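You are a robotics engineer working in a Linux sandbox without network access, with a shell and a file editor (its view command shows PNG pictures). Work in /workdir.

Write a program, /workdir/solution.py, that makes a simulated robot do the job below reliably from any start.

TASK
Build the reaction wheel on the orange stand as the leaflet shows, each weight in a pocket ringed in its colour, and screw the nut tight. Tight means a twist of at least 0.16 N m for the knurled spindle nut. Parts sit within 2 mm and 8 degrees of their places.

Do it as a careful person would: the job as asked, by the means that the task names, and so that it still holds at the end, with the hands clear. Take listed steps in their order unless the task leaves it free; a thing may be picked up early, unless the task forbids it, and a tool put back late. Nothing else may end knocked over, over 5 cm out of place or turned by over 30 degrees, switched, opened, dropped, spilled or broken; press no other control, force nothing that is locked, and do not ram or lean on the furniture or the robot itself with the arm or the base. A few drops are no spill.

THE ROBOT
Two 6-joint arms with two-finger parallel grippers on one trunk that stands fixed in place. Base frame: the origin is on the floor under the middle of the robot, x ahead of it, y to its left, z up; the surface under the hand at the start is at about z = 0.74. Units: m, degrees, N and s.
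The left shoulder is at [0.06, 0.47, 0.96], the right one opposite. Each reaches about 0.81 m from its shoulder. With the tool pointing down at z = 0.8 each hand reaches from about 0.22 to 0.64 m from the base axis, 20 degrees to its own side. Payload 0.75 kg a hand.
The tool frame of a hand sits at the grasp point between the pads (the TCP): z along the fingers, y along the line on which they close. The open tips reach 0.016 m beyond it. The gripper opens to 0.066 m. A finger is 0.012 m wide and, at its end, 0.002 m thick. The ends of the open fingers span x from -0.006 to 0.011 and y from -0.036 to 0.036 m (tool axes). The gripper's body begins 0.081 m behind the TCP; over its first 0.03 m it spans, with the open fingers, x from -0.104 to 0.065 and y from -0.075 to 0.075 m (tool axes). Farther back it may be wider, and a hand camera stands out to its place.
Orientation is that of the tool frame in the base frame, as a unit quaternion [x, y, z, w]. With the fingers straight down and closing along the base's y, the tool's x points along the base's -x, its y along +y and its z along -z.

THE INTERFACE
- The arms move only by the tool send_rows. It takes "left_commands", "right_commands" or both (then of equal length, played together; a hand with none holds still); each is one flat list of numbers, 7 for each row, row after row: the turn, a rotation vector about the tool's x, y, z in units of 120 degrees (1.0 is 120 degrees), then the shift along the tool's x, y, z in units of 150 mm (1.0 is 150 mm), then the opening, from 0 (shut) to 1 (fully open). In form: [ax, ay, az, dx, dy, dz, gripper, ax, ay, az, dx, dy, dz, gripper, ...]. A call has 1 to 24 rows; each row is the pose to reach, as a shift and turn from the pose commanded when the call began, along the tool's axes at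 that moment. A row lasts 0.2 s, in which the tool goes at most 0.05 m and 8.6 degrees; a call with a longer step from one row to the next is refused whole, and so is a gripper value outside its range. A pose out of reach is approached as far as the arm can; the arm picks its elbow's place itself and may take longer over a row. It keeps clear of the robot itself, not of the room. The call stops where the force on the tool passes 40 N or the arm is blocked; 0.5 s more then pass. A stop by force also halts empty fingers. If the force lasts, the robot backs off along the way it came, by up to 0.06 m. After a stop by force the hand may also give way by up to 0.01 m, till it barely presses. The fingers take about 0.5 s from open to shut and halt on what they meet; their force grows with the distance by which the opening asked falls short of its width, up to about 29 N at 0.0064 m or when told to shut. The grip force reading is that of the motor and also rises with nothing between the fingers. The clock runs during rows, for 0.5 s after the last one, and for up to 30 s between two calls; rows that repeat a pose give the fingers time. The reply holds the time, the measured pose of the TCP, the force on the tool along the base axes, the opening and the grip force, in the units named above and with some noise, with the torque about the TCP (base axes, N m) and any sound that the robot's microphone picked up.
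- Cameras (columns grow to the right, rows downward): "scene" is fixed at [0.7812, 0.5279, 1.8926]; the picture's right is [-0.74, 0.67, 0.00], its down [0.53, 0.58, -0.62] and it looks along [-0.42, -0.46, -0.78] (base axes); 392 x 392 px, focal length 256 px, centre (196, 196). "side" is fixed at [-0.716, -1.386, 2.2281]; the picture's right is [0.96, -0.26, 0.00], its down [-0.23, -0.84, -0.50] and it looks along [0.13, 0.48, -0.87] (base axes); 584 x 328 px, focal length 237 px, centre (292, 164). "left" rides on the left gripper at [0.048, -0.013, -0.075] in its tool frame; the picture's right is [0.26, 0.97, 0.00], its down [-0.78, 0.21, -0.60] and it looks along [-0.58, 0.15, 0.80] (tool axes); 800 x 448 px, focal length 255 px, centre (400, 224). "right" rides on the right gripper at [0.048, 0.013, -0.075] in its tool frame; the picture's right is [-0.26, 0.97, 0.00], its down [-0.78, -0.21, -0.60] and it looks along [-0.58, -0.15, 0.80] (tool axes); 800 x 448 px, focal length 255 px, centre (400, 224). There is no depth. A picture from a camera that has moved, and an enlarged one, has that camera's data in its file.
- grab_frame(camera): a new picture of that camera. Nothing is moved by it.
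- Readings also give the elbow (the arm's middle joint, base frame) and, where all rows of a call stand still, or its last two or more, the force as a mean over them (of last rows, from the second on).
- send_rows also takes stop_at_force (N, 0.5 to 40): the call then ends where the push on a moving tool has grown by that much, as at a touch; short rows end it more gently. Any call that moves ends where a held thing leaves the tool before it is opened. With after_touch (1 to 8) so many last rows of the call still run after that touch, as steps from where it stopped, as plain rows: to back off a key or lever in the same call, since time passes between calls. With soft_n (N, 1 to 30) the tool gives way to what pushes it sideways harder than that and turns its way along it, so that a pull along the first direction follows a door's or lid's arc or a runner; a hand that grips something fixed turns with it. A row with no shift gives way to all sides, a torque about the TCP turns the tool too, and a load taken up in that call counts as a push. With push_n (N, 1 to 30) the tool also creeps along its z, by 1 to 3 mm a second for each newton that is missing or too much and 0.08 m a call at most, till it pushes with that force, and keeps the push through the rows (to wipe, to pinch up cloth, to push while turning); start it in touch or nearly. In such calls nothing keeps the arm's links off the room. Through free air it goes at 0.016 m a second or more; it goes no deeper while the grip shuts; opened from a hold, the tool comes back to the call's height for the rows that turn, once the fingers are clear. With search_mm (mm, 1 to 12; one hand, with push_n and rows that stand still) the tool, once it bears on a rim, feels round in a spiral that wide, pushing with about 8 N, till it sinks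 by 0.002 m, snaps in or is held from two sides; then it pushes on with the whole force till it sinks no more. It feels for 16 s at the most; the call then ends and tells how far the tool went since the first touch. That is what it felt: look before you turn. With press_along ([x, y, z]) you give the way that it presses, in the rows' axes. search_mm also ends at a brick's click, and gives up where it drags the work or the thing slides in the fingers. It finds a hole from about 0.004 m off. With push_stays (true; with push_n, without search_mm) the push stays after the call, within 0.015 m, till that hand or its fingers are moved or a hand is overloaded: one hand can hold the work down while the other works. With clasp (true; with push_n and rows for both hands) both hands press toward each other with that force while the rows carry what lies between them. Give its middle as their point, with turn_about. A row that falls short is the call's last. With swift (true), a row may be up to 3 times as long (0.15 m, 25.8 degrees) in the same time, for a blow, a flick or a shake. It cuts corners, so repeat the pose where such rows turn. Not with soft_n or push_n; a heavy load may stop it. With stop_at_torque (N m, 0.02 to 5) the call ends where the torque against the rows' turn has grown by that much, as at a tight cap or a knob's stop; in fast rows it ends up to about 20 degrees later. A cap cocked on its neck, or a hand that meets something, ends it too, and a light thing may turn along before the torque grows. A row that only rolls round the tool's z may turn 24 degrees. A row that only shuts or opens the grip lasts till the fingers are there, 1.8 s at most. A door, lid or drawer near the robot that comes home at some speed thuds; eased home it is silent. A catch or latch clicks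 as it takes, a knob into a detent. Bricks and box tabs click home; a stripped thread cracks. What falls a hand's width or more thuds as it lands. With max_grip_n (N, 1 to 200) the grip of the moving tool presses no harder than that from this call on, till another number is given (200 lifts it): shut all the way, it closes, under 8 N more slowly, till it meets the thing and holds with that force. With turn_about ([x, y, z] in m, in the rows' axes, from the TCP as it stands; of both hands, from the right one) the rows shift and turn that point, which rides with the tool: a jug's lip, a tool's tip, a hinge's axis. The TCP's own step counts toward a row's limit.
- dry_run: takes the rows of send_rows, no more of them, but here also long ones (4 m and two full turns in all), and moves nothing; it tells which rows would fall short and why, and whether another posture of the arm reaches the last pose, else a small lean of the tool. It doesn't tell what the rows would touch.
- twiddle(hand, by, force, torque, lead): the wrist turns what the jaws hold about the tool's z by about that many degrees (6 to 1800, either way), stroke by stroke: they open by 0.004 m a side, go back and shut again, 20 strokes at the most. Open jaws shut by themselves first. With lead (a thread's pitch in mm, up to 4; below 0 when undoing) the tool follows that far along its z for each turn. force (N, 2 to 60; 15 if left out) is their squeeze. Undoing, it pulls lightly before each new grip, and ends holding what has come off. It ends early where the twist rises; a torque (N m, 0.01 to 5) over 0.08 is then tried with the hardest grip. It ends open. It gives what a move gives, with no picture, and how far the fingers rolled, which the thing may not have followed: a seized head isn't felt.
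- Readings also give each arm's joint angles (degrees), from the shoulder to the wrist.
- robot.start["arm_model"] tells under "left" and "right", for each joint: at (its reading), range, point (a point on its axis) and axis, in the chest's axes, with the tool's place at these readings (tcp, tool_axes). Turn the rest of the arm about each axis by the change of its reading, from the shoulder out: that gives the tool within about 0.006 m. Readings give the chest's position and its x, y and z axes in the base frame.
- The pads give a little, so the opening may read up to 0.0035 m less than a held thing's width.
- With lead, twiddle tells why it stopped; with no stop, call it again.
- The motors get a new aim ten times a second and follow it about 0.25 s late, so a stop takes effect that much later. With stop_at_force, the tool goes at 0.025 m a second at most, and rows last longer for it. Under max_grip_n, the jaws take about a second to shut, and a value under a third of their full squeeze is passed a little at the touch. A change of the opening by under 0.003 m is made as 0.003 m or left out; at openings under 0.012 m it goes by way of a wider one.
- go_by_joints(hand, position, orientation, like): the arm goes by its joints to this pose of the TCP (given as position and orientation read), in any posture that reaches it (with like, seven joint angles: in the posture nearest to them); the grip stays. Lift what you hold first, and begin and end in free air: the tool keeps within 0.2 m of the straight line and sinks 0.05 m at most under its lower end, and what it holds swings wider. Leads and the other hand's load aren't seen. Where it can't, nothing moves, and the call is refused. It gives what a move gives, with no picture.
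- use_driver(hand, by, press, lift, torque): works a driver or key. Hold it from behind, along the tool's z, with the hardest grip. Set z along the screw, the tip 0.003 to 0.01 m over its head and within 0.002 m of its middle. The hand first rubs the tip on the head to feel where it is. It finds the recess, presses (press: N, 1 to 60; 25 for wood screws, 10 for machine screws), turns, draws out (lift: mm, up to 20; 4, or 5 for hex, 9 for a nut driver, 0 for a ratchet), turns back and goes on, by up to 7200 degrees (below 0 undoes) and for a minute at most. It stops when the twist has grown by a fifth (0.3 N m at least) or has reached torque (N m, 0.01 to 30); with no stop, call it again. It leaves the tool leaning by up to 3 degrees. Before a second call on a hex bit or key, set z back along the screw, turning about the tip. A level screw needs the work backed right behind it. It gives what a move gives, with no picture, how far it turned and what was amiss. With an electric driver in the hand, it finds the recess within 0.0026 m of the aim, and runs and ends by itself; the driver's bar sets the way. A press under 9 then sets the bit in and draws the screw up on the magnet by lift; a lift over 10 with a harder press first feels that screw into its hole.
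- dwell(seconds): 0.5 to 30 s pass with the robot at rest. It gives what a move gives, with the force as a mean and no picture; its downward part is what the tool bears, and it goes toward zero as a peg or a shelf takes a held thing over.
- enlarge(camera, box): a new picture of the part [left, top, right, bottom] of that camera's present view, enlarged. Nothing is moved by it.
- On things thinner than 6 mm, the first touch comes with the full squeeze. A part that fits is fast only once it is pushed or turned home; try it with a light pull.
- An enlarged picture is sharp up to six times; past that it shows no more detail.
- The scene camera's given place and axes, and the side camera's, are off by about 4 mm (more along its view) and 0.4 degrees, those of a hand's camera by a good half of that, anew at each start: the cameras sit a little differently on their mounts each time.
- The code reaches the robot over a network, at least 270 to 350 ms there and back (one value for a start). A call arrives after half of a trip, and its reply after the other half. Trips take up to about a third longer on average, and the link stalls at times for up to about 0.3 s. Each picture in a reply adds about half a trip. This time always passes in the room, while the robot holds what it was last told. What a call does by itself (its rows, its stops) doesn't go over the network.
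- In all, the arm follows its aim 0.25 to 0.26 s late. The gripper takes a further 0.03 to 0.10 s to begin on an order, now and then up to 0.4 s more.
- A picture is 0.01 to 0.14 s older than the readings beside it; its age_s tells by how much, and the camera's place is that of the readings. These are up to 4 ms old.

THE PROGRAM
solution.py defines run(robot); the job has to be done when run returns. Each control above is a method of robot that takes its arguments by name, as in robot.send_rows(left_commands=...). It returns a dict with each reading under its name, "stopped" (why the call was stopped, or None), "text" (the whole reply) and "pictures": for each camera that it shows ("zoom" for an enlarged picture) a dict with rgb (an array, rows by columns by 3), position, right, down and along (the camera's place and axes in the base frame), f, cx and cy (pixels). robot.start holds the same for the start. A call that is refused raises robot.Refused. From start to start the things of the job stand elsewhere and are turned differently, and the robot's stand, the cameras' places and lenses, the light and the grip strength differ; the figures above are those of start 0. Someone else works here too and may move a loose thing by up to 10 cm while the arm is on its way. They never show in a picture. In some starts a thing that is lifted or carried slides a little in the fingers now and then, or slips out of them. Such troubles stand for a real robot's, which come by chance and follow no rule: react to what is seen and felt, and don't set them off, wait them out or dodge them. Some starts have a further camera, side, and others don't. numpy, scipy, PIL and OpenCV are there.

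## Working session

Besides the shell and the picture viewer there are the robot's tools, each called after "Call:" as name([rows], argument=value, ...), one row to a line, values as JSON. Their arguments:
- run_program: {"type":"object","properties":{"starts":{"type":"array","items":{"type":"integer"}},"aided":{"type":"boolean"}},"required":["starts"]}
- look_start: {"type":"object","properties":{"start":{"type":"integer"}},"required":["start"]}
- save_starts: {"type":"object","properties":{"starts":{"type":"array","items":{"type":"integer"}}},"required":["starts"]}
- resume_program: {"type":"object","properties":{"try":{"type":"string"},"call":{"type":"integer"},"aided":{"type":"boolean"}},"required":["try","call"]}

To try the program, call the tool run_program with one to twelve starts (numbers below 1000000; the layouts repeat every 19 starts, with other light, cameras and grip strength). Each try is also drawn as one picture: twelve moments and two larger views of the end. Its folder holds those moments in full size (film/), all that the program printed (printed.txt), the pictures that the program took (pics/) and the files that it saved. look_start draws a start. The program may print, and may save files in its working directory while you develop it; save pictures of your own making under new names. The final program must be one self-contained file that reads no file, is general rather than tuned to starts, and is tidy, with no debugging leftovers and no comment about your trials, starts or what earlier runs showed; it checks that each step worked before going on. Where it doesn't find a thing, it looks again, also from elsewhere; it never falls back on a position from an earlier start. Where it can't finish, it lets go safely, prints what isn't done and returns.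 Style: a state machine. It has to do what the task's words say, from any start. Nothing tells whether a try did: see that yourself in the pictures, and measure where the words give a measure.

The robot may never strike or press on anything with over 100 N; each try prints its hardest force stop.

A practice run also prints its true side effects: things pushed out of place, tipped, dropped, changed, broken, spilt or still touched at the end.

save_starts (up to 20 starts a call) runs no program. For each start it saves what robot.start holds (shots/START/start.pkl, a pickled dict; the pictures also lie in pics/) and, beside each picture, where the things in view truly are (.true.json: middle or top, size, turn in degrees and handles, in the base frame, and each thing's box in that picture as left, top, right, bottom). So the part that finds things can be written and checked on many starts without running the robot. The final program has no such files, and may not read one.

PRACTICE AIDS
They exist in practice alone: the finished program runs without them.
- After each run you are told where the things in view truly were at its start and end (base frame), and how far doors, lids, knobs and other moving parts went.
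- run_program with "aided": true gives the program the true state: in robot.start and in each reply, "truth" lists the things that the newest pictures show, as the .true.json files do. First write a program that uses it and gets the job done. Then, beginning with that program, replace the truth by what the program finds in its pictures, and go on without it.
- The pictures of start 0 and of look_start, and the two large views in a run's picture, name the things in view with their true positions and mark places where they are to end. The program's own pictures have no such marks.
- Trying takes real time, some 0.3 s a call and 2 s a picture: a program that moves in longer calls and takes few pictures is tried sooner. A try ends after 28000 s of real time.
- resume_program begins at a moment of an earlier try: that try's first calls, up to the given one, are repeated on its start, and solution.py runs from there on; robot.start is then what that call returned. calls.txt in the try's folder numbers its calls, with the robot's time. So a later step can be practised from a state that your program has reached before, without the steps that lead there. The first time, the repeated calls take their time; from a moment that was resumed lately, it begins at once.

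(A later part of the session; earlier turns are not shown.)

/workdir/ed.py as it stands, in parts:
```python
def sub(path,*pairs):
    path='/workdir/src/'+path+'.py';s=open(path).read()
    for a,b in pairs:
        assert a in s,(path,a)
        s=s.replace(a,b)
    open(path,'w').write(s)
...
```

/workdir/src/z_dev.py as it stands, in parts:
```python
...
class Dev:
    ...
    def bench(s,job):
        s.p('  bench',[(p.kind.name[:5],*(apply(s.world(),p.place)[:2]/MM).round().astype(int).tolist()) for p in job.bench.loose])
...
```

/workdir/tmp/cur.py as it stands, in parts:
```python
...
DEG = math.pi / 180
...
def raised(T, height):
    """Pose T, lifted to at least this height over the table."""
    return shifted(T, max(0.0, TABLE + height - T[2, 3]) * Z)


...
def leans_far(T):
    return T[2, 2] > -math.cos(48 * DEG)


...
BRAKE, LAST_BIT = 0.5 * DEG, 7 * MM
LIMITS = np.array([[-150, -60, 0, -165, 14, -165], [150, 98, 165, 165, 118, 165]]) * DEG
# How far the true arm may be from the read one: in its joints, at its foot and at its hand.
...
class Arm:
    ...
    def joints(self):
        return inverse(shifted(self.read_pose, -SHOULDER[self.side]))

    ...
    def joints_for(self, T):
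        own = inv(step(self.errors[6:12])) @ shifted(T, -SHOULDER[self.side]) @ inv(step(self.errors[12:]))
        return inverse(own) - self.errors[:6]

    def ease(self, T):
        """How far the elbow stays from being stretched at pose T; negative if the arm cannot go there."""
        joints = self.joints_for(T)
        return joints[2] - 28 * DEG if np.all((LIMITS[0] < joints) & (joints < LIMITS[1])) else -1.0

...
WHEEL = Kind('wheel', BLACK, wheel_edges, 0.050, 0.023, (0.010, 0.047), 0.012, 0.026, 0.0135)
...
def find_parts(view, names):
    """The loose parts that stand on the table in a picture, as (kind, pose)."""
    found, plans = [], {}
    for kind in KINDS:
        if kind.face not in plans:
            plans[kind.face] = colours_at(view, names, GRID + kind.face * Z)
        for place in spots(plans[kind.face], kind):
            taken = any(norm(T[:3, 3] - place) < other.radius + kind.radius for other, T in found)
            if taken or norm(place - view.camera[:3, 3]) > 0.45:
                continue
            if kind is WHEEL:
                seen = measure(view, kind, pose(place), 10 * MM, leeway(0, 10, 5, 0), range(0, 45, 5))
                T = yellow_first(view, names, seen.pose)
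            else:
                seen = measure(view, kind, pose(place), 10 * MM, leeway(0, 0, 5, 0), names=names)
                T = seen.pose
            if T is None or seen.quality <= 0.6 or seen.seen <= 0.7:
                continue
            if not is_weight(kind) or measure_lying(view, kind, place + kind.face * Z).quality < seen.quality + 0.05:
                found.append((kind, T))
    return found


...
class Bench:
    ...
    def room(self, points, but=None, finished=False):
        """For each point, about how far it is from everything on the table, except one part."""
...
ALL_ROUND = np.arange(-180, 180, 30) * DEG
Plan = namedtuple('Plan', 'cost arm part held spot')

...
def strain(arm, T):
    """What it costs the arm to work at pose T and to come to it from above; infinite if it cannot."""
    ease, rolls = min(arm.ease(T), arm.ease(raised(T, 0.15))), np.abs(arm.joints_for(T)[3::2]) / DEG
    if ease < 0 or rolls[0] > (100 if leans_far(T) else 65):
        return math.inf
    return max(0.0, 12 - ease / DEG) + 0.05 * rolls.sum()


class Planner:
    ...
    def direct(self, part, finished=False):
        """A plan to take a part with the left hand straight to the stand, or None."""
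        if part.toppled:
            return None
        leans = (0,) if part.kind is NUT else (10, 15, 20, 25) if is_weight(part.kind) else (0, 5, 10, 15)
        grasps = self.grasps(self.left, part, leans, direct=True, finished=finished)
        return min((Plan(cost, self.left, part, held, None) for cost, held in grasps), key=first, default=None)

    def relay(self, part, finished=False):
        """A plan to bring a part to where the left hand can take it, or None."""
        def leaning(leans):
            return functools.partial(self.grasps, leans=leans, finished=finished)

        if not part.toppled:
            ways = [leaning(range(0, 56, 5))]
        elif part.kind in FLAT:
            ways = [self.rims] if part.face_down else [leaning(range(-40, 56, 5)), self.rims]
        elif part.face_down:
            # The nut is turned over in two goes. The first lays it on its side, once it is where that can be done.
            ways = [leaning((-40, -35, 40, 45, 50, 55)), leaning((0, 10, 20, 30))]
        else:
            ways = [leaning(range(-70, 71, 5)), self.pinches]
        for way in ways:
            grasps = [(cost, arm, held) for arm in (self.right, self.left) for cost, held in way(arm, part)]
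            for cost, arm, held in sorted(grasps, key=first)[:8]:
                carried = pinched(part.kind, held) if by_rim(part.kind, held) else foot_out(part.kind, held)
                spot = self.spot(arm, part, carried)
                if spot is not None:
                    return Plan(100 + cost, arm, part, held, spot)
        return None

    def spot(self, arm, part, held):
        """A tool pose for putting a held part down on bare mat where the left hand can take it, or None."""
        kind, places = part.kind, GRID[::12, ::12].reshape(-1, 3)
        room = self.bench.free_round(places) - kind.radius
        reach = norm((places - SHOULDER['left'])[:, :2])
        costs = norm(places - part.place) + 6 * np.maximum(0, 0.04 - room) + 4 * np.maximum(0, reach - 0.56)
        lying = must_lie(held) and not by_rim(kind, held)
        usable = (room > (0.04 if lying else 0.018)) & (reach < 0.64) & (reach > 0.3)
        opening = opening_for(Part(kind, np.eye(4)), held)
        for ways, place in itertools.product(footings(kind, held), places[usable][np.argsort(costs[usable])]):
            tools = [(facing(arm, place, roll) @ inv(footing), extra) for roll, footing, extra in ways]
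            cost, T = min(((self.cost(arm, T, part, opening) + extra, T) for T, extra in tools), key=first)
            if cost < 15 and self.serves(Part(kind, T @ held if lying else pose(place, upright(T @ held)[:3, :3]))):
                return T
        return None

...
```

```bash
cd /workdir; sed -n 518,600p runs/059_start109/log.txt | cut -c1-170 | grep -v '!!' ; grep -n -A28 "plan right clamp disc" runs/059_start93/log.txt | cut -c1-170 | head -50
```

```text
    674 m  -0.3  -0.1 z  57.6 ( -9.2) lvl  56.7 load  2.9 sink  2.9 g 0.3 sw 0.0 trim [-0.2 -7.9] rot [-0.2 -0.1  0. ]
  #117 in steel weight q 0.97 seen 0.67 off [-0.3 -0.1  0.1] [-0.7  0.8 -0. ]
== CHECK call 677 t1005
  #118 wheel wheel q 0.90 seen 0.53 off [ 0.1 -0.2 -0.1] [-0.   0.1  1.5]
  #119 check steel weight q 0.85 seen 1.00 off [ 0.9 -0.4  1.5] [-0.3 -3.7 -0. ]
== CHOOSE call 680 t1007
  plan left red weight [607.9  94.1 740. ] cost 125.6 lean 50 joints [-21.2  74.5  32.3 -53.8  62.8  94.4] [548.9 245.1 740. ]
== APPROACH call 680 t1007
== GRASP call 682 t1011
  #120 grasp red weight q 0.98 seen 0.80 off [-2.8 -0.6  0.8] [-0.  0. -0.]
    686 m  -4.9  -1.7 z  45.7 ( 44.9) lvl  51.6 load  0.3 sink  3.5 g 0.3 sw 0.0 trim [-0.1  6.4] rot [-0.6  0.5 -0.7]
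    687 m  -2.4  -1.4 z  45.7 ( 44.9) lvl  48.1 load  0.0 sink  3.5 g 0.3 sw 0.0 trim [-0.1  2.3] rot [-0.3 -0.3 -0.3]
    688 m  -0.6  -0.9 z  45.6 ( 44.8) lvl  44.6 load  0.5 sink  3.5 g 0.3 sw 0.0 trim [0.  0.3] rot [-0.2 -0.5  0.1]
    689 m  -2.9   0.3 z  36.2 ( 35.4) lvl  41.1 load -0.7 sink  3.5 g 0.3 sw 0.0 trim [ 0.2 -0.1] rot [-0.  -0.1  0.3]
    690 m  -3.0   0.2 z  35.9 ( 35.1) lvl  37.6 load -0.7 sink  3.5 g 0.3 sw 0.0 trim [-0.2 -2.8] rot [-0.  -0.1  0.3]
    691 m   0.7   1.0 z  36.4 ( 35.6) lvl  34.1 load -0.9 sink  3.5 g 0.3 sw 0.0 trim [-0.6 -5.6] rot [ 0.2 -1.   0.8]
    692 m  -3.1  -0.0 z  30.9 ( 30.1) lvl  30.6 load -0.4 sink  3.5 g 0.3 sw 0.0 trim [-0.9 -5.1] rot [ 0.  -0.5  0.4]
    693 m  -3.9  -0.1 z  29.6 ( 28.8) lvl  27.1 load -0.9 sink  3.5 g 0.3 sw 0.0 trim [-1.2 -8. ] rot [-0.  -0.3  0.5]
    694 m  -3.5  -0.9 z  30.0 ( 29.2) lvl  23.6 load  0.9 sink  3.5 g 0.3 sw 0.0 trim [ -1.7 -11.6] rot [-0.1 -0.4  0.6]
    695 m  -3.5  -0.4 z  24.8 ( 24.0) lvl  20.1 load -1.0 sink  3.5 g 0.3 sw 0.0 trim [ -1.9 -13. ] rot [ 0.  -0.7  0.9]
    696 m  -3.2  -1.3 z  24.6 ( 23.8) lvl  16.6 load -0.5 sink  3.5 g 0.3 sw 0.0 trim [ -2.2 -13. ] rot [ 0.  -0.7  0.9]
    697 m  -2.7  -1.0 z  24.7 ( 23.9) lvl  13.1 load  0.8 sink  3.5 g 0.3 sw 0.0 trim [ -2.2 -13. ] rot [ 0.1 -1.1  0.8]
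    698 m  -2.7  -1.1 z  24.8 ( 24.0) lvl   9.6 load  0.9 sink  3.5 g 0.3 sw 0.0 trim [ -2.2 -13. ] rot [ 0.  -1.1  1. ]
    699 m  -1.5  -1.1 z  24.7 ( 23.9) lvl   6.1 load  1.1 sink  3.5 g 0.3 sw 0.0 trim [ -2.2 -13. ] rot [ 0.1 -1.4  0.8]
    700 m  -3.1  -2.5 z  17.7 ( 16.9) lvl   2.6 load -1.1 sink  3.5 g 0.3 sw 0.0 trim [ -2.1 -13. ] rot [ 0.4 -1.1  1.4]
    701 m  -4.3  -2.3 z  15.0 ( 14.2) lvl  -0.9 load -0.7 sink  3.5 g 0.3 sw 0.0 trim [ -1.8 -13. ] rot [ 0.5 -1.   1.2]
    702 m  -4.6  -2.3 z  14.6 ( 13.8) lvl  -0.9 load  1.3 sink  0.0 g 0.3 sw 0.0 trim [ -1.8 -13. ] rot [ 0.5 -1.   1.2]
    703 m  -4.5  -2.3 z  14.6 ( 13.8) lvl  -0.9 load  1.0 sink  0.0 g 0.3 sw 0.0 trim [ -1.8 -13. ] rot [ 0.5 -1.1  1.1]
    704 m  -4.2  -3.3 z  12.6 ( 11.8) lvl  -0.9 load -0.4 sink  0.0 g 0.3 sw 0.0 trim [ -1.8 -13. ] rot [ 0.1 -1.4  1.3]
    705 m  -4.1  -3.4 z  12.5 ( 11.7) lvl  -0.9 load -0.3 sink  0.0 g 0.3 sw 0.0 trim [ -1.4 -13. ] rot [-0.  -1.5  1.4]
    706 m  -3.9  -2.1 z  11.9 ( 11.1) lvl  -0.9 load -0.1 sink  0.0 g 0.3 sw 0.0 trim [ -1. -13.] rot [ 0.  -1.5  1.3]
    707 m  -4.0  -2.0 z  11.8 ( 11.0) lvl  -0.9 load -0.7 sink  0.0 g 0.3 sw 0.0 trim [ -1. -13.] rot [ 0.  -1.5  1.3]
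    708 m  -4.7  -1.4 z   8.4 (  7.6) lvl  -0.9 load -1.1 sink  0.0 g 0.3 sw 0.0 trim [ -1. -13.] rot [ 0.2 -1.4  1.7]
    709 m  -4.8  -1.3 z   8.2 (  7.4) lvl  -0.9 load -1.0 sink  0.0 g 0.3 sw 0.0 trim [ -1.4 -13. ] rot [ 0.3 -1.4  1.8]
    710 m  -4.9  -1.3 z   8.0 (  7.2) lvl  -0.9 load -0.5 sink  0.0 g 0.3 sw 0.0 trim [ -1.7 -13. ] rot [ 0.2 -1.3  1.7]
    711 m  -5.0  -1.2 z   7.9 (  7.1) lvl  -0.9 load -0.4 sink  0.0 g 0.3 sw 0.0 trim [ -2.1 -13. ] rot [ 0.2 -1.3  1.7]
    712 m  -4.8  -1.2 z   7.8 (  7.0) lvl  -0.9 load -1.3 sink  0.0 g 0.3 sw 0.0 trim [ -2.5 -13. ] rot [ 0.2 -1.3  1.7]
    713 m  -4.7  -1.2 z   7.8 (  7.0) lvl  -0.9 load -0.7 sink  0.0 g 0.3 sw 0.0 trim [ -2.9 -13. ] rot [ 0.3 -1.4  1.8]
    714 m  -4.5  -0.9 z   6.0 (  5.2) lvl  -0.9 load -0.5 sink  0.0 g 0.3 sw 0.0 trim [ -3.3 -13. ] rot [ 0.4 -1.6  1.6]
    715 m  -4.7  -1.1 z   6.2 (  5.4) lvl  -0.9 load  0.9 sink  0.0 g 0.3 sw 0.0 trim [ -3.7 -13. ] rot [ 0.4 -1.6  1.6]
    716 m  -4.6  -1.1 z   6.4 (  5.6) lvl  -0.9 load  0.3 sink  0.0 g 0.3 sw 0.0 trim [ -4.1 -13. ] rot [ 0.4 -1.6  1.6]
    717 m  -4.6  -1.9 z   6.4 (  5.6) lvl  -0.9 load  0.4 sink  0.0 g 0.3 sw 0.0 trim [ -4.5 -13. ] rot [ 0.4 -1.6  1.6]
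    718 m  -4.6  -1.9 z   6.5 (  5.7) lvl  -0.9 load  0.7 sink  0.0 g 0.3 sw 0.0 trim [ -4.6 -13. ] rot [ 0.4 -1.6  1.5]
    719 m  -4.7  -2.9 z   6.6 (  5.8) lvl  -0.9 load  0.1 sink  0.0 g 0.3 sw 0.0 trim [ -4.8 -13. ] rot [ 0.4 -1.5  1.6]
    720 m  -4.7  -3.1 z   7.7 (  6.9) lvl  -0.9 load  0.7 sink  0.0 g 0.3 sw 0.0 trim [ -4.7 -13. ] rot [ 0.3 -1.6  1.6]
    721 m  -4.5  -3.0 z   7.9 (  7.1) lvl  -0.9 load  0.1 sink  0.0 g 0.3 sw 0.0 trim [ -4.5 -13. ] rot [ 0.4 -1.6  1.6]
    722 m  -4.5  -3.1 z   8.1 (  7.3) lvl  -0.9 load  0.2 sink  0.0 g 0.3 sw 0.0 trim [ -4.3 -13. ] rot [ 0.4 -1.6  1.6]
    723 m  -4.4  -3.1 z   8.2 (  7.4) lvl  -0.9 load  0.5 sink  0.0 g 0.3 sw 0.0 trim [ -4.1 -13. ] rot [ 0.4 -1.7  1.5]
    724 m  -4.0  -3.2 z   8.4 (  7.6) lvl  -0.9 load  1.1 sink  0.0 g 0.3 sw 0.0 trim [ -3.8 -13. ] rot [ 0.3 -1.8  1.6]
564:  plan right clamp disc [617.2  27.  740. ] cost 115.3 lean 50 joints [42.7 71.3 40.5 -4.3 15.8  2.4] [349.5  11.4 740. ]
565-== APPROACH call 745 t1094
566-== GRASP call 748 t1098
567-  #128 grasp clamp disc q 0.84 seen 1.00 off [-3.4 -1.3 -0. ] [-0. -0.  0.]
568-    752 m   1.9   0.4 z  13.9 ( 13.9) lvl   8.9 load -0.1 sink  3.5 g 0.3 sw 0.0 trim [ 0.  -2.1] rot [ 0.7 -1.  -0.1]
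569-    753 m  -0.5   0.9 z   7.1 (  7.1) lvl   5.4 load  0.8 sink  3.5 g 0.3 sw 0.0 trim [0.  0.2] rot [ 0.6 -0.4 -0.2]
570-    754 m  -0.5  -0.2 z   0.1 (  0.1) lvl   1.9 load  1.2 sink  3.5 g 0.3 sw 0.0 trim [-0.2 -0.4] rot [ 0.4  0.  -0.3]
571-  #129 held clamp disc q 0.83 seen 0.84 foot [11.5 -0.  19.5] change [-0.4 -0.   0.4] [ 0.4 -0.6 -0.4] gap 0.0246 31.9
572-== SET_DOWN call 757 t1098
573-  #130 held clamp disc q 0.83 seen 0.84 foot [11.7 -0.  19.4] change [ 0.2 -0.  -0.1] [ 0.  0. -0.] gap 0.0246 32.1
574-    764 m  -4.7  -2.2 z   3.7 (  8.7) lvl   7.9 load  0.0 sink  3.5 g 0.3 sw 0.0 trim [ -6. -13.] rot [ 0.8 -0.1 -0. ]
575-    765 m  -1.7  -2.2 z   1.6 (  6.6) lvl   4.4 load  0.3 sink  3.5 g 0.3 sw 0.0 trim [ -6. -13.] rot [ 1.1 -0.5  0.4]
576-    766 m  -0.9  -2.5 z   0.4 (  5.4) lvl   0.9 load  4.3 sink  3.5 g 0.3 sw 0.0 trim [ -6. -13.] rot [ 1.  -0.6  0.6]
577-== CHOOSE call 768 t1098
578-  plan left clamp disc [352.3  11.9 740. ] cost 0.0 lean 0 joints [-56.6  54.3  60.5  -0.6  67.2  -0. ] None
579-== APPROACH call 768 t1098
580-== GRASP call 772 t1143
581-  #131 grasp clamp disc q 0.92 seen 0.88 off [-0.3  0.3  0.6] [ 0. -0.  0.]
582-    776 m   0.5   1.2 z  17.9 ( 17.3) lvl  16.0 load -0.6 sink  3.5 g 0.3 sw 0.0 trim [-0.3 -0.8] rot [ 0.2 -0.6 -0.1]
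583-    777 m  -2.1   1.2 z  14.6 ( 14.0) lvl  12.5 load -0.1 sink  3.5 g 0.3 sw 0.0 trim [-0.7 -0.5] rot [ 0.3 -0.1 -0.1]
584-    778 m  -2.7   0.6 z   8.2 (  7.6) lvl   9.0 load  0.4 sink  3.5 g 0.3 sw 0.0 trim [-1.1 -2.1] rot [ 0.3  0.  -0.2]
585-    779 m   0.5   0.4 z   8.0 (  7.4) lvl   9.0 load -1.5 sink  0.0 g 0.3 sw 0.0 trim [-1.3 -4.2] rot [ 0.3 -0.8 -0.1]
586-    780 m  -0.4   0.7 z   6.9 (  6.3) lvl   5.5 load -0.9 sink  3.5 g 0.3 sw 0.0 trim [-1.4 -3.8] rot [ 0.4 -0.4  0. ]
587-    781 m   0.6   0.7 z   2.1 (  1.5) lvl   2.0 load -0.5 sink  3.5 g 0.3 sw 0.0 trim [-1.6 -4.2] rot [ 0.4 -0.2 -0.2]
588-    782 m   1.0   0.8 z   1.1 (  0.5) lvl   0.5 load -0.9 sink  1.5 g 0.3 sw 0.0 trim [-1.8 -3.7] rot [ 0.4 -0.2 -0.2]
589-  #132 held clamp disc q 0.92 seen 0.76 foot [ 4.4 -0.1 21.6] change [-0.  -0.1  0.4] [-0.  -0.4  0. ] gap 0.0246 32.1
590-== MOUNT call 785 t1159
591-  #133 held clamp disc q 0.95 seen 0.75 foot [ 4.4 -0.1 21.6] change [ 0. -0.  0.] [-0.2  0.1 -0. ] gap 0.0242 32.1
592-    790 m   0.5   0.8 z 107.6 ( 12.6) lvl 108.4 load -0.6 sink  3.5 g 0.3 sw 0.0 trim [-0.6 -0.5] rot [ 0.2 -0.3  0. ]
```

```bash
cd /workdir; python3 - <<'E'
from ed import *
sub('c_arm',("[150, 98, 165, 165, 118, 165]","[150, 76, 165, 165, 118, 165]"))
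sub('e_plan',("""    ease, rolls = min(arm.ease(T), arm.ease(raised(T, 0.15))), np.abs(arm.joints_for(T)[3::2]) / DEG
    if ease < 0 or rolls[0] > (100 if leans_far(T) else 65):
        return math.inf
    return max(0.0, 12 - ease / DEG) + 0.05 * rolls.sum()
""","""    ease, joints = min(arm.ease(T), arm.ease(raised(T, 0.15))) / DEG, arm.joints_for(T) / DEG
    if ease < 0 or abs(joints[3]) > (100 if leans_far(T) else 65):
        return math.inf
    stretched_elbow, low_shoulder = max(0.0, 12 - ease), max(0.0, joints[1] - 69)
    return stretched_elbow + 3 * low_shoulder + 0.05 * np.abs(joints[3::2]).sum()
"""),("""    def spot(self, arm, part, held):
""","""    def forestall(self, part):
        \"\"\"A plan to move a part now because the mounted wheel would shut it in behind the stand, or None.\"\"\"
        later = self.direct(part, True) or self.relay(part, True)
        if later and later.cost < RELAY + 20:
            return None
        now = self.relay(part)
        return now if now and (not later or now.cost < later.cost - 10) else None

    def spot(self, arm, part, held):
"""),("Plan(100 + cost,","Plan(RELAY + cost,"),("Plan = namedtuple(","# What it costs to put a part down on its way to the stand.\nRELAY = 100\nPlan = namedtuple("))
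sub('f_job',("""        plans = []
        if WHEEL in wanted:
            # Parts that the wheel would shut in behind the stand are moved while there is room.
            plans = [planner.relay(part) for part in self.bench.loose
                     if part not in parts and not planner.direct(part, True) and not planner.relay(part, True)]
""","""        plans = [planner.forestall(part) for part in self.bench.loose if WHEEL in wanted and part not in parts]
"""))
E
python3 build.py final; cp solution.py tmp/cur.py; R1=$(cut -d' ' -f1-9 tmp/lay.txt); R2=$(cut -d' ' -f10- tmp/lay.txt)
(OMP_NUM_THREADS=1 python3 psim.py 76 $R1 > tmp/ps1.txt 2>&1 &  OMP_NUM_THREADS=1 python3 psim.py 76 $R2 > tmp/ps2.txt 2>&1; wait); cat tmp/ps1.txt tmp/ps2.txt; sed -n 296,320p src/f_job.py
```

```text
1914 lines
059_start95 0 True 68 4s ['Rste(564,-99) l15 s56', 'Rste(508,-51) l15 s53', 'Rste(414,-140) l15 s33', 'Rred(583,55) l45 s68', 'Rcla(600,-14) l35 s63']
059_start96 1 True 70 4s ['Lnut(616,115) l25 s64', 'Rbra(493,-56) l15 s55', 'Rste(432,-115) l15 s40', 'Rred(612,16) l50 s70', 'Rcla(601,-73) l30 s63']
059_start97 2 True 66 5s ['Rste(507,-68) l15 s52', 'Rste(390,-131) l15 s32', 'Rste(544,11) l30 s62', 'Rred(580,0) l35 s63', 'Rste(581,40) l45 s66', 'Rcla(590,-109) l20 s59', 'Lnut(603,156) l20 s61']
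059_start98 3 True 65 3s ['Rste(411,-122) l15 s35', 'Rste(554,19) l35 s63', 'Rbra(598,-3) l40 s65', 'Rcla(616,-89) l30 s61', 'Lnut(603,192) l15 s57']
052_start80 4 True 63 4s ['Lred(583,103) l30 s59', 'Rred(497,-148) l15 s44', 'Rste(508,-57) l15 s57', 'Rste(553,-188) l15 s48', 'Rcla(577,-57) l25 s63']
048_start62 5 True 70 5s ['Rste(497,-111) l15 s48', 'Rbra(532,-75) l15 s59', 'Rred(436,-175) l15 s35', 'Rste(374,-156) l15 s31', 'Rste(545,-21) l30 s60', 'Rcla(615,5) l50 s70']
048_start63 6 True 65 2s ['Rred(510,-143) l15 s44', 'Rste(445,-90) l15 s42', 'Rcla(584,-94) l20 s60']
048_start64 7 True 62 4s ['Rste(502,-196) l15 s40', 'Rste(495,-104) l15 s47', 'Rred(548,-170) l15 s48', 'Rste(540,-45) l20 s60', 'Rcla(603,-91) l25 s62', 'Lnut(604,134) l25 s62']
048_start65 8 True 69 4s ['Rste(487,-120) l15 s46', 'Rred(470,-178) l15 s39', 'Rbra(573,1) l40 s64', 'Rbra(583,36) l50 s69', 'Rcla(594,-87) l30 s60']
052_start85 9 True 65 3s ['Lred(619,64) l35 s65', 'Rste(449,-113) l15 s41', 'Rste(579,-149) l15 s57', 'Rcla(597,-44) l35 s63', 'Lnut(673,168) l30 s65']
048_start67 10 True 62 4s ['Rste(422,-101) l15 s41', 'Rste(483,-113) l15 s47', 'Rred(407,-176) l10 s35', 'Rste(527,4) l30 s62', 'Rcla(585,-122) l20 s61', 'Lnut(602,129) l25 s62']
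052_start87 11 True 69 5s ['Lbra(619,66) l45 s69', 'Rste(483,-155) l15 s43', 'Rred(424,-189) l15 s34', 'Rste(399,-136) l15 s35', 'Rste(554,-11) l35 s62', 'Rcla(595,-117) l25 s62']
050_start69 12 True 66 4s ['Rred(436,-122) l15 s42', 'Rbra(400,-142) l15 s36', 'Rred(534,-21) l30 s62', 'Rste(600,-25) l45 s66', 'Rcla(562,-119) l20 s59']
050_start70 13 True 65 4s ['Rste(510,-77) l15 s53', 'Rbra(459,-94) l15 s44', 'Rste(551,-25) l30 s59', 'Rbra(573,15) l40 s65', 'Rcla(581,-104) l20 s60', 'Lnut(586,184) l10 s58']
059_start109 14 True 66 6s ['Lred(595,95) l30 s63', 'Rred(364,-141) l15 s30', 'Rste(399,-164) l15 s31', 'Rbra(412,-109) l15 s38', 'Rste(527,-106) l15 s52', 'Rcla(600,-29) l35 s66', 'Lnut(580,197) l5 s59']
052_start91 15 True 66 4s ['Rste(478,-147) l15 s42', 'Rred(330,-152) l10 s29', 'Rbra(564,19) l40 s66', 'Rste(599,-22) l40 s65', 'Rcla(588,-98) l25 s60']
059_start92 16 True 66 3s ['Rste(473,-117) l15 s46', 'Rste(437,-116) l15 s41', 'Rcla(575,-91) l25 s61']
059_start93 17 True 71 5s ['Rred(573,-131) l15 s54', 'Rste(509,-64) l15 s52', 'Rbra(444,-105) l15 s39', 'Rbra(543,-2) l25 s61', 'Rste(602,-42) l30 s62', 'Rcla(624,29) l50 s71', 'Lnut(623,231) l15 s57']
059_start94 18 True 66 3s ['Rste(515,-104) l15 s53', 'Rbra(499,-67) l15 s55', 'Rste(384,-144) l15 s33', 'Rcla(643,-71) l45 s66']
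        arm.move(shifted(T, over + 0.018 * Z), opening=opening_for(part, held))
        servo = Servo(arm, shifted(T, over), held[:3, 3])
        view = arm.look(part.middle, 2 * kind.radius + 0.035)
        freedom = leeway(6 * (tilt_of(part.pose) > 3 * DEG), 5 * (kind is WHEEL), 5, 3)
        seen = measure(view, kind, part.pose, 6 * MM, freedom, names=colours(view) if part.toppled else None)
        dev.show('grasp', view, kind, seen, part.pose)  #dev
        if seen.quality < 0.6:
            return False
        part.pose, arm.held = seen.pose, held
        servo.lower(part.place + back, 1.2 * MM)
        servo.centre(part.place + back, 1.5 * MM)
        if by_rim(kind, held):
            # The lower finger rises a little with each step under the rim, so that it does not catch on the table.
            for target in np.linspace(part.place + back, part.place, 6)[1:]:
                arm.opening -= 3 * MM
                servo.nudge(target, back[2] / 5, gain=0.0)
        arm.set_fingers(0.0, **grip)
        return arm.grips(kind)

    def grasp(self):
        arm, part, kind = self.plan.arm, self.plan.part, self.plan.part.kind
        self.bench.loose.remove(part)
        if not self.seize(arm, part, self.plan.held):
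            return self.setback(f'the {kind.name} could not be taken', State.RECOVER)
        held = foot_out(kind, inv(arm.pose) @ part.pose)
```

```bash
cd /workdir; grep -nw dev solution.py; awk 'length>120' solution.py | wc -l; python3 -m pyflakes solution.py 2>/dev/null; python3 -c "import solution"; cp -r src src_060; cp solution.py tmp/final_060.py
```

```text
0
```

Call:
run_program(starts=[110,111,112,113,114,115,116,117,118,119,120,128])

```text
start 110: the program ran to its end; ended at 1252 s after 884 calls; force stops 0; side effects: none; picture: runs/060_start110/film.png
truly, at the start (base frame, m): spacer ring middle [0.366, 0.127, 0.745], turned -80.0 degrees; pocketed reaction wheel middle [0.539, 0.349, 0.751], turned -61.0 degrees; brass rim weight middle [0.398, -0.005, 0.75], turned -118.0 degrees; steel rim weight middle [0.393, 0.057, 0.75], turned -97.0 degrees; aluminium rim weight middle [0.333, -0.149, 0.75], turned -103.0 degrees; steel rim weight middle [0.603, -0.017, 0.75], turned -68.0 degrees; steel rim weight middle [0.484, -0.143, 0.75], turned -117.0 degrees; aluminium rim weight middle [0.506, -0.02, 0.75], turned -107.0 degrees; steel rim weight middle [0.446, -0.061, 0.75], turned -97.0 degrees; clamp disc middle [0.593, -0.093, 0.746], turned -71.0 degrees; knurled spindle nut middle [0.541, 0.245, 0.747], turned -100.0 degrees; leaflet middle [0.775, 0.139, 0.873], turned -94.0 degrees
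truly, at the end (base frame, m): pocketed reaction wheel middle [0.492, 0.11, 0.805], turned -90.0 degrees; brass rim weight middle [0.492, 0.146, 0.807], turned -97.0 degrees; steel rim weight middle [0.466, 0.136, 0.807], turned -78.0 degrees; aluminium rim weight middle [0.456, 0.109, 0.807], turned -57.0 degrees; steel rim weight middle [0.519, 0.135, 0.807], turned -29.0 degrees; brass rim weight middle [0.492, 0.073, 0.807], turned -88.0 degrees; steel rim weight middle [0.518, 0.083, 0.807], turned -85.0 degrees; aluminium rim weight middle [0.53, 0.109, 0.807], turned -76.0 degrees; steel rim weight middle [0.466, 0.083, 0.807], turned -87.0 degrees; clamp disc middle [0.492, 0.11, 0.823], turned -36.0 degrees; knurled spindle nut middle [0.492, 0.11, 0.838], turned 71.0 degrees
The wheel is built and the nut is tight.

start 111: the program ran to its end; ended at 1149 s after 857 calls; force stops 0; side effects: none; picture: runs/060_start111/film.png
truly, at the start (base frame, m): spacer ring middle [0.517, 0.274, 0.745], turned -60.0 degrees; pocketed reaction wheel middle [0.41, 0.351, 0.751], turned -78.0 degrees; brass rim weight middle [0.411, 0.001, 0.75], turned -67.0 degrees; steel rim weight middle [0.444, 0.002, 0.75], turned -118.0 degrees; aluminium rim weight middle [0.323, -0.046, 0.75], turned -61.0 degrees; steel rim weight middle [0.453, -0.105, 0.75], turned -115.0 degrees; brass rim weight middle [0.35, 0.021, 0.75], turned -92.0 degrees; steel rim weight middle [0.488, -0.105, 0.75], turned -79.0 degrees; aluminium rim weight middle [0.432, -0.033, 0.75], turned -124.0 degrees; steel rim weight middle [0.47, -0.064, 0.75], turned -63.0 degrees; clamp disc middle [0.589, -0.076, 0.746], turned -85.0 degrees; knurled spindle nut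 middle [0.578, 0.24, 0.747], turned -91.0 degrees
truly, at the end (base frame, m): pocketed reaction wheel middle [0.492, 0.11, 0.805], turned -87.0 degrees; brass rim weight middle [0.494, 0.073, 0.807], turned -53.0 degrees; steel rim weight middle [0.465, 0.134, 0.807], turned -119.0 degrees; aluminium rim weight middle [0.455, 0.108, 0.807], turned -39.0 degrees; steel rim weight middle [0.517, 0.137, 0.807], turned -89.0 degrees; brass rim weight middle [0.49, 0.146, 0.807], turned -66.0 degrees; steel rim weight middle [0.52, 0.084, 0.807], turned -47.0 degrees; aluminium rim weight middle [0.529, 0.111, 0.807], turned -104.0 degrees; steel rim weight middle [0.467, 0.083, 0.807], turned -40.0 degrees; clamp disc middle [0.492, 0.11, 0.823], turned -42.0 degrees; knurled spindle nut middle [0.492, 0.11, 0.838], turned 65.0 degrees
Setback: the steel weight did not go in.
The wheel is built and the nut is tight.

start 112: the program ran to its end; ended at 1429 s after 1016 calls; force stops 0; side effects: none; picture: runs/060_start112/film.png
truly, at the start (base frame, m): spacer ring middle [0.449, 0.235, 0.745], turned -63.0 degrees; pocketed reaction wheel middle [0.524, 0.349, 0.751], turned -90.0 degrees; steel rim weight middle [0.45, 0.003, 0.75], turned -74.0 degrees; aluminium rim weight middle [0.563, -0.132, 0.75], turned -122.0 degrees; steel rim weight middle [0.592, -0.044, 0.75], turned -64.0 degrees; brass rim weight middle [0.434, -0.108, 0.75], turned -68.0 degrees; steel rim weight middle [0.499, -0.065, 0.75], turned -109.0 degrees; aluminium rim weight middle [0.46, -0.042, 0.75], turned -125.0 degrees; steel rim weight middle [0.384, 0.075, 0.75], turned -121.0 degrees; clamp disc middle [0.615, 0.027, 0.746], turned -88.0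 degrees; knurled spindle nut middle [0.614, 0.229, 0.747], turned -63.0 degrees
truly, at the end (base frame, m): pocketed reaction wheel middle [0.492, 0.11, 0.805], turned -92.0 degrees; brass rim weight middle [0.491, 0.073, 0.807], turned -56.0 degrees; steel rim weight middle [0.467, 0.137, 0.807], turned -62.0 degrees; aluminium rim weight middle [0.529, 0.108, 0.807], turned -84.0 degrees; steel rim weight middle [0.519, 0.135, 0.807], turned -28.0 degrees; brass rim weight middle [0.493, 0.147, 0.807], turned -66.0 degrees; steel rim weight middle [0.517, 0.083, 0.807], turned -83.0 degrees; aluminium rim weight middle [0.455, 0.111, 0.807], turned -142.0 degrees; steel rim weight middle [0.465, 0.085, 0.807], turned -117.0 degrees; clamp disc middle [0.492, 0.109, 0.823], turned -60.0 degrees; knurled spindle nut middle [0.492, 0.11, 0.838], turned 105.0 degrees
Setback: a part slipped out of the fingers.
Setback: a part slipped out of the fingers.
The wheel is built and the nut is tight.

start 113: the program ran to its end; ended at 1084 s after 822 calls; force stops 0; side effects: none; picture: runs/060_start113/film.png
truly, at the start (base frame, m): spacer ring middle [0.445, 0.214, 0.745], turned -80.0 degrees; pocketed reaction wheel middle [0.499, 0.374, 0.751], turned -56.0 degrees; brass rim weight middle [0.394, 0.076, 0.75], turned -82.0 degrees; steel rim weight middle [0.368, 0.03, 0.75], turned -126.0 degrees; aluminium rim weight middle [0.335, -0.13, 0.75], turned -105.0 degrees; steel rim weight middle [0.515, -0.098, 0.75], turned -66.0 degrees; brass rim weight middle [0.498, -0.063, 0.75], turned -62.0 degrees; steel rim weight middle [0.385, -0.14, 0.75], turned -82.0 degrees; aluminium rim weight middle [0.476, 0.012, 0.75],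 turned -127.0 degrees; steel rim weight middle [0.322, 0.075, 0.75], turned -99.0 degrees; clamp disc middle [0.642, -0.065, 0.746], turned -127.0 degrees; knurled spindle nut middle [0.523, 0.26, 0.747], turned -53.0 degrees
truly, at the end (base frame, m): pocketed reaction wheel middle [0.492, 0.11, 0.805], turned -90.0 degrees; brass rim weight middle [0.492, 0.147, 0.807], turned -68.0 degrees; steel rim weight middle [0.466, 0.084, 0.807], turned -113.0 degrees; aluminium rim weight middle [0.455, 0.11, 0.807], turned -81.0 degrees; steel rim weight middle [0.519, 0.084, 0.807], turned -34.0 degrees; brass rim weight middle [0.492, 0.073, 0.807], turned -38.0 degrees; steel rim weight middle [0.519, 0.136, 0.807], turned -41.0 degrees; aluminium rim weight middle [0.529, 0.11, 0.807], turned -156.0 degrees; steel rim weight middle [0.466, 0.136, 0.807], turned -81.0 degrees; clamp disc middle [0.492, 0.11, 0.823], turned -44.0 degrees; knurled spindle nut middle [0.492, 0.11, 0.838], turned 123.0 degrees; leaflet middle [0.736, 0.259, 0.873], turned -81.0 degrees
Setback: the spacer could not be taken.
The wheel is built and the nut is tight.

start 114: the program ran to its end; ended at 1206 s after 882 calls; force stops 0; side effects: none; picture: runs/060_start114/film.png
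truly, at the start (base frame, m): spacer ring middle [0.4, 0.207, 0.745], turned -93.0 degrees; pocketed reaction wheel middle [0.555, 0.369, 0.751], turned -61.0 degrees; brass rim weight middle [0.371, -0.063, 0.75], turned -86.0 degrees; steel rim weight middle [0.369, 0.055, 0.75], turned -113.0 degrees; aluminium rim weight middle [0.327, -0.113, 0.75], turned -63.0 degrees; steel rim weight middle [0.552, -0.109, 0.75], turned -74.0 degrees; brass rim weight middle [0.382, -0.005, 0.75], turned -55.0 degrees; steel rim weight middle [0.397, -0.145, 0.75], turned -106.0 degrees; steel rim weight middle [0.497, -0.061, 0.75], turned -85.0 degrees; clamp disc middle [0.589, -0.025, 0.746], turned -84.0 degrees; knurled spindle nut middle [0.513, 0.229, 0.747], turned -57.0 degrees
truly, at the end (base frame, m): pocketed reaction wheel middle [0.492, 0.11, 0.805], turned -90.0 degrees; brass rim weight middle [0.492, 0.073, 0.807], turned -75.0 degrees; steel rim weight middle [0.466, 0.136, 0.807], turned -101.0 degrees; aluminium rim weight middle [0.455, 0.11, 0.807], turned -35.0 degrees; steel rim weight middle [0.518, 0.083, 0.807], turned -34.0 degrees; brass rim weight middle [0.492, 0.147, 0.807], turned -37.0 degrees; steel rim weight middle [0.518, 0.136, 0.807], turned -63.0 degrees; aluminium rim weight middle [0.529, 0.109, 0.807], turned -77.0 degrees; steel rim weight middle [0.466, 0.084, 0.807], turned -66.0 degrees; clamp disc middle [0.492, 0.11, 0.823], turned -41.0 degrees; knurled spindle nut middle [0.492, 0.11, 0.838], turned 129.0 degrees
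Setback: a part slipped out of the fingers.
Setback: a part slipped out of the fingers.
The wheel is built and the nut is tight.

start 115: the program ran to its end; ended at 1181 s after 867 calls; force stops 0; side effects: none; picture: runs/060_start115/film.png
truly, at the start (base frame, m): spacer ring middle [0.322, 0.142, 0.745], turned -106.0 degrees; pocketed reaction wheel middle [0.574, 0.335, 0.751], turned -57.0 degrees; brass rim weight middle [0.493, -0.05, 0.75], turned -103.0 degrees; steel rim weight middle [0.355, 0.009, 0.75], turned -57.0 degrees; aluminium rim weight middle [0.33, -0.046, 0.75], turned -63.0 degrees; steel rim weight middle [0.433, -0.11, 0.75], turned -55.0 degrees; brass rim weight middle [0.394, -0.056, 0.75], turned -105.0 degrees; steel rim weight middle [0.398, -0.096, 0.75], turned -88.0 degrees; steel rim weight middle [0.322, -0.002, 0.75], turned -90.0 degrees; clamp disc middle [0.602, -0.067, 0.746], turned -54.0 degrees; knurled spindle nut middle [0.615, 0.122, 0.747], turned -89.0 degrees; leaflet middle [0.775, 0.193, 0.873], turned -89.0 degrees
truly, at the end (base frame, m): pocketed reaction wheel middle [0.492, 0.11, 0.805], turned -88.0 degrees; brass rim weight middle [0.493, 0.073, 0.807], turned -80.0 degrees; steel rim weight middle [0.467, 0.083, 0.807], turned -43.0 degrees; aluminium rim weight middle [0.455, 0.109, 0.807], turned -45.0 degrees; steel rim weight middle [0.517, 0.137, 0.807], turned -27.0 degrees; brass rim weight middle [0.491, 0.147, 0.807], turned -83.0 degrees; steel rim weight middle [0.519, 0.084, 0.807], turned -69.0 degrees; aluminium rim weight middle [0.529, 0.11, 0.807], turned -28.0 degrees; steel rim weight middle [0.465, 0.135, 0.807], turned -69.0 degrees; clamp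 disc middle [0.492, 0.11, 0.823], turned -16.0 degrees; knurled spindle nut middle [0.492, 0.11, 0.838], turned 110.0 degrees
The wheel is built and the nut is tight.

start 116: the program ran to its end; ended at 1338 s after 898 calls; force stops 0; side effects: none; picture: runs/060_start116/film.png
truly, at the start (base frame, m): spacer ring middle [0.385, 0.199, 0.745], turned -86.0 degrees; pocketed reaction wheel middle [0.565, 0.342, 0.751], turned -38.0 degrees; brass rim weight middle [0.399, 0.042, 0.75], turned -60.0 degrees; aluminium rim weight middle [0.338, -0.079, 0.75], turned -116.0 degrees; steel rim weight middle [0.503, -0.071, 0.75], turned -117.0 degrees; brass rim weight middle [0.371, -0.099, 0.75], turned -103.0 degrees; steel rim weight middle [0.388, -0.134, 0.75], turned -122.0 degrees; aluminium rim weight middle [0.576, -0.003, 0.75], turned -116.0 degrees; clamp disc middle [0.587, -0.112, 0.746], turned -101.0 degrees; knurled spindle nut middle [0.6, 0.153, 0.747], turned -94.0 degrees
truly, at the end (base frame, m): pocketed reaction wheel middle [0.492, 0.11, 0.805], turned -91.0 degrees; brass rim weight middle [0.493, 0.147, 0.807], turned -45.0 degrees; steel rim weight middle [0.517, 0.083, 0.807], turned -59.0 degrees; aluminium rim weight middle [0.455, 0.111, 0.807], turned -98.0 degrees; steel rim weight middle [0.465, 0.084, 0.807], turned -90.0 degrees; brass rim weight middle [0.491, 0.073, 0.807], turned -82.0 degrees; steel rim weight middle [0.466, 0.136, 0.807], turned -85.0 degrees; aluminium rim weight middle [0.529, 0.109, 0.807], turned -84.0 degrees; steel rim weight middle [0.518, 0.135, 0.807], turned -22.0 degrees; clamp disc middle [0.492, 0.11, 0.823], turned -61.0 degrees; knurled spindle nut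 middle [0.492, 0.11, 0.838], turned 124.0 degrees
Setback: the steel weight could not be taken.
The wheel is built and the nut is tight.

start 117: the program ran to its end; ended at 1139 s after 830 calls; force stops 0; side effects: none; picture: runs/060_start117/film.png
truly, at the start (base frame, m): spacer ring middle [0.4, 0.159, 0.745], turned -94.0 degrees; pocketed reaction wheel middle [0.557, 0.341, 0.751], turned -68.0 degrees; steel rim weight middle [0.343, 0.092, 0.75], turned -115.0 degrees; aluminium rim weight middle [0.378, -0.114, 0.75], turned -53.0 degrees; brass rim weight middle [0.319, -0.05, 0.75], turned -66.0 degrees; steel rim weight middle [0.415, -0.125, 0.75], turned -105.0 degrees; aluminium rim weight middle [0.452, -0.032, 0.75], turned -62.0 degrees; steel rim weight middle [0.376, 0.018, 0.75], turned -110.0 degrees; clamp disc middle [0.621, -0.092, 0.746], turned -84.0 degrees; knurled spindle nut middle [0.607, 0.19, 0.747], turned -87.0 degrees
truly, at the end (base frame, m): pocketed reaction wheel middle [0.492, 0.11, 0.805], turned -92.0 degrees; brass rim weight middle [0.491, 0.073, 0.807], turned -75.0 degrees; steel rim weight middle [0.467, 0.137, 0.807], turned -103.0 degrees; aluminium rim weight middle [0.529, 0.11, 0.807], turned -36.0 degrees; steel rim weight middle [0.52, 0.136, 0.807], turned -40.0 degrees; brass rim weight middle [0.493, 0.147, 0.807], turned -37.0 degrees; steel rim weight middle [0.518, 0.084, 0.807], turned -70.0 degrees; aluminium rim weight middle [0.456, 0.111, 0.807], turned -55.0 degrees; steel rim weight middle [0.465, 0.085, 0.807], turned -178.0 degrees; clamp disc middle [0.493, 0.11, 0.823], turned -39.0 degrees; knurled spindle nut middle [0.492, 0.11, 0.838], turned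 107.0 degrees
Setback: the steel weight could not be taken.
The wheel is built and the nut is tight.

start 118: the program ran to its end; ended at 1166 s after 810 calls; force stops 0; side effects: none; picture: runs/060_start118/film.png
truly, at the start (base frame, m): spacer ring middle [0.334, 0.138, 0.745], turned -73.0 degrees; pocketed reaction wheel middle [0.536, 0.373, 0.751], turned -54.0 degrees; brass rim weight middle [0.402, -0.024, 0.75], turned -83.0 degrees; steel rim weight middle [0.507, -0.058, 0.75], turned -58.0 degrees; aluminium rim weight middle [0.496, -0.149, 0.75], turned -83.0 degrees; steel rim weight middle [0.394, 0.011, 0.75], turned -59.0 degrees; brass rim weight middle [0.366, -0.048, 0.75], turned -80.0 degrees; steel rim weight middle [0.553, -0.189, 0.75], turned -98.0 degrees; aluminium rim weight middle [0.583, 0.103, 0.75], turned -105.0 degrees; steel rim weight middle [0.455, -0.036, 0.75], turned -67.0 degrees; clamp disc middle [0.577, -0.059, 0.746], turned -85.0 degrees; knurled spindle nut middle [0.559, 0.26, 0.747], turned -112.0 degrees
truly, at the end (base frame, m): pocketed reaction wheel middle [0.492, 0.11, 0.805], turned -90.0 degrees; brass rim weight middle [0.492, 0.147, 0.807], turned -65.0 degrees; steel rim weight middle [0.518, 0.083, 0.807], turned -30.0 degrees; aluminium rim weight middle [0.529, 0.109, 0.807], turned -45.0 degrees; steel rim weight middle [0.466, 0.136, 0.807], turned -43.0 degrees; brass rim weight middle [0.492, 0.073, 0.807], turned -59.0 degrees; steel rim weight middle [0.518, 0.136, 0.807], turned -51.0 degrees; aluminium rim weight middle [0.455, 0.11, 0.807], turned -97.0 degrees; steel rim weight middle [0.466, 0.084, 0.807], turned -56.0 degrees; clamp disc middle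 [0.492, 0.11, 0.823], turned -46.0 degrees; knurled spindle nut middle [0.492, 0.11, 0.838], turned 42.0 degrees
The wheel is built and the nut is tight.

start 119: the program ran to its end; ended at 1282 s after 908 calls; force stops 0; side effects: none; picture: runs/060_start119/film.png
truly, at the start (base frame, m): spacer ring middle [0.402, 0.204, 0.745], turned -114.0 degrees; pocketed reaction wheel middle [0.433, 0.337, 0.751], turned -55.0 degrees; brass rim weight middle [0.539, -0.067, 0.75], turned -120.0 degrees; steel rim weight middle [0.551, -0.013, 0.75], turned -97.0 degrees; aluminium rim weight middle [0.445, -0.169, 0.75], turned -118.0 degrees; steel rim weight middle [0.391, 0.022, 0.75], turned -108.0 degrees; brass rim weight middle [0.329, -0.023, 0.75], turned -82.0 degrees; steel rim weight middle [0.382, -0.15, 0.75], turned -69.0 degrees; aluminium rim weight middle [0.591, 0.112, 0.75], turned -96.0 degrees; steel rim weight middle [0.504, -0.103, 0.75], turned -61.0 degrees; clamp disc middle [0.621, 0.016, 0.746], turned -90.0 degrees; knurled spindle nut middle [0.568, 0.284, 0.747], turned -93.0 degrees
truly, at the end (base frame, m): pocketed reaction wheel middle [0.492, 0.11, 0.805], turned -88.0 degrees; brass rim weight middle [0.493, 0.073, 0.807], turned -92.0 degrees; steel rim weight middle [0.517, 0.136, 0.807], turned -62.0 degrees; aluminium rim weight middle [0.455, 0.108, 0.807], turned -76.0 degrees; steel rim weight middle [0.465, 0.135, 0.807], turned -91.0 degrees; brass rim weight middle [0.491, 0.146, 0.807], turned -53.0 degrees; steel rim weight middle [0.467, 0.083, 0.807], turned -33.0 degrees; aluminium rim weight middle [0.529, 0.111, 0.807], turned -42.0 degrees; steel rim weight middle [0.519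, 0.085, 0.807], turned -29.0 degrees; clamp disc middle [0.492, 0.11, 0.823], turned -16.0 degrees; knurled spindle nut middle [0.492, 0.11, 0.838], turned 62.0 degrees
The wheel is built and the nut is tight.

start 120: the program ran to its end; ended at 1026 s after 781 calls; force stops 0; side effects: none; picture: runs/060_start120/film.png
truly, at the start (base frame, m): spacer ring middle [0.354, 0.202, 0.745], turned -98.0 degrees; pocketed reaction wheel middle [0.581, 0.353, 0.751], turned -62.0 degrees; brass rim weight middle [0.482, -0.045, 0.75], turned -89.0 degrees; steel rim weight middle [0.399, 0.054, 0.75], turned -77.0 degrees; aluminium rim weight middle [0.509, -0.149, 0.75], turned -64.0 degrees; steel rim weight middle [0.386, -0.097, 0.75], turned -106.0 degrees; brass rim weight middle [0.414, -0.053, 0.75], turned -73.0 degrees; steel rim weight middle [0.441, -0.094, 0.75], turned -116.0 degrees; aluminium rim weight middle [0.473, 0.017, 0.75], turned -97.0 degrees; steel rim weight middle [0.434, 0.006, 0.75], turned -79.0 degrees; clamp disc middle [0.584, -0.1, 0.746], turned -102.0 degrees; knurled spindle nut middle [0.572, 0.201, 0.747], turned -61.0 degrees; leaflet middle [0.787, 0.157, 0.873], turned -98.0 degrees
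truly, at the end (base frame, m): pocketed reaction wheel middle [0.492, 0.11, 0.805], turned -87.0 degrees; brass rim weight middle [0.494, 0.073, 0.807], turned -98.0 degrees; steel rim weight middle [0.467, 0.082, 0.807], turned -67.0 degrees; aluminium rim weight middle [0.529, 0.112, 0.807], turned -22.0 degrees; steel rim weight middle [0.519, 0.085, 0.807], turned -84.0 degrees; brass rim weight middle [0.49, 0.146, 0.807], turned -51.0 degrees; steel rim weight middle [0.517, 0.138, 0.807], turned -82.0 degrees; aluminium rim weight middle [0.455, 0.108, 0.807], turned -127.0 degrees; steel rim weight middle [0.464, 0.134, 0.807], turned -64.0 degrees; clamp disc middle [0.492, 0.11, 0.823], turned -62.0 degrees; knurled spindle nut middle [0.492, 0.11, 0.838], turned 134.0 degrees
The wheel is built and the nut is tight.

start 128: the program ran to its end; ended at 1374 s after 970 calls; force stops 0; side effects: none; picture: runs/060_start128/film.png
truly, at the start (base frame, m): spacer ring middle [0.375, 0.116, 0.745], turned -67.0 degrees; pocketed reaction wheel middle [0.498, 0.334, 0.751], turned -21.0 degrees; brass rim weight middle [0.396, -0.072, 0.75], turned -118.0 degrees; steel rim weight middle [0.423, -0.007, 0.75], turned -61.0 degrees; aluminium rim weight middle [0.371, -0.141, 0.75], turned -103.0 degrees; steel rim weight middle [0.536, -0.107, 0.75], turned -111.0 degrees; brass rim weight middle [0.418, -0.109, 0.75], turned -72.0 degrees; steel rim weight middle [0.405, -0.164, 0.75], turned -65.0 degrees; aluminium rim weight middle [0.605, 0.093, 0.75], turned -83.0 degrees; clamp disc middle [0.609, -0.031, 0.746], turned -94.0 degrees; knurled spindle nut middle [0.589, 0.196, 0.747], turned -101.0 degrees
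truly, at the end (base frame, m): pocketed reaction wheel middle [0.492, 0.11, 0.805], turned 88.0 degrees; brass rim weight middle [0.493, 0.147, 0.807], turned -95.0 degrees; steel rim weight middle [0.467, 0.137, 0.807], turned -49.0 degrees; aluminium rim weight middle [0.529, 0.109, 0.807], turned -67.0 degrees; steel rim weight middle [0.519, 0.135, 0.807], turned -73.0 degrees; brass rim weight middle [0.491, 0.073, 0.807], turned -56.0 degrees; steel rim weight middle [0.517, 0.083, 0.807], turned 0.0 degrees; aluminium rim weight middle [0.456, 0.111, 0.807], turned -57.0 degrees; steel rim weight middle [0.465, 0.085, 0.807], turned -93.0 degrees; clamp disc middle [0.493, 0.11, 0.823], turned -38.0 degrees; knurled spindle nut middle [0.492, 0.11, 0.838], turned 59.0 degrees
Setback: a part slipped out of the fingers.
Setback: the wheel is not in its place.
Setback: the wheel is not where it was.
Setback: the steel weight could not be taken.
Setback: a part slipped out of the fingers.
The wheel is built and the nut is tight.
```

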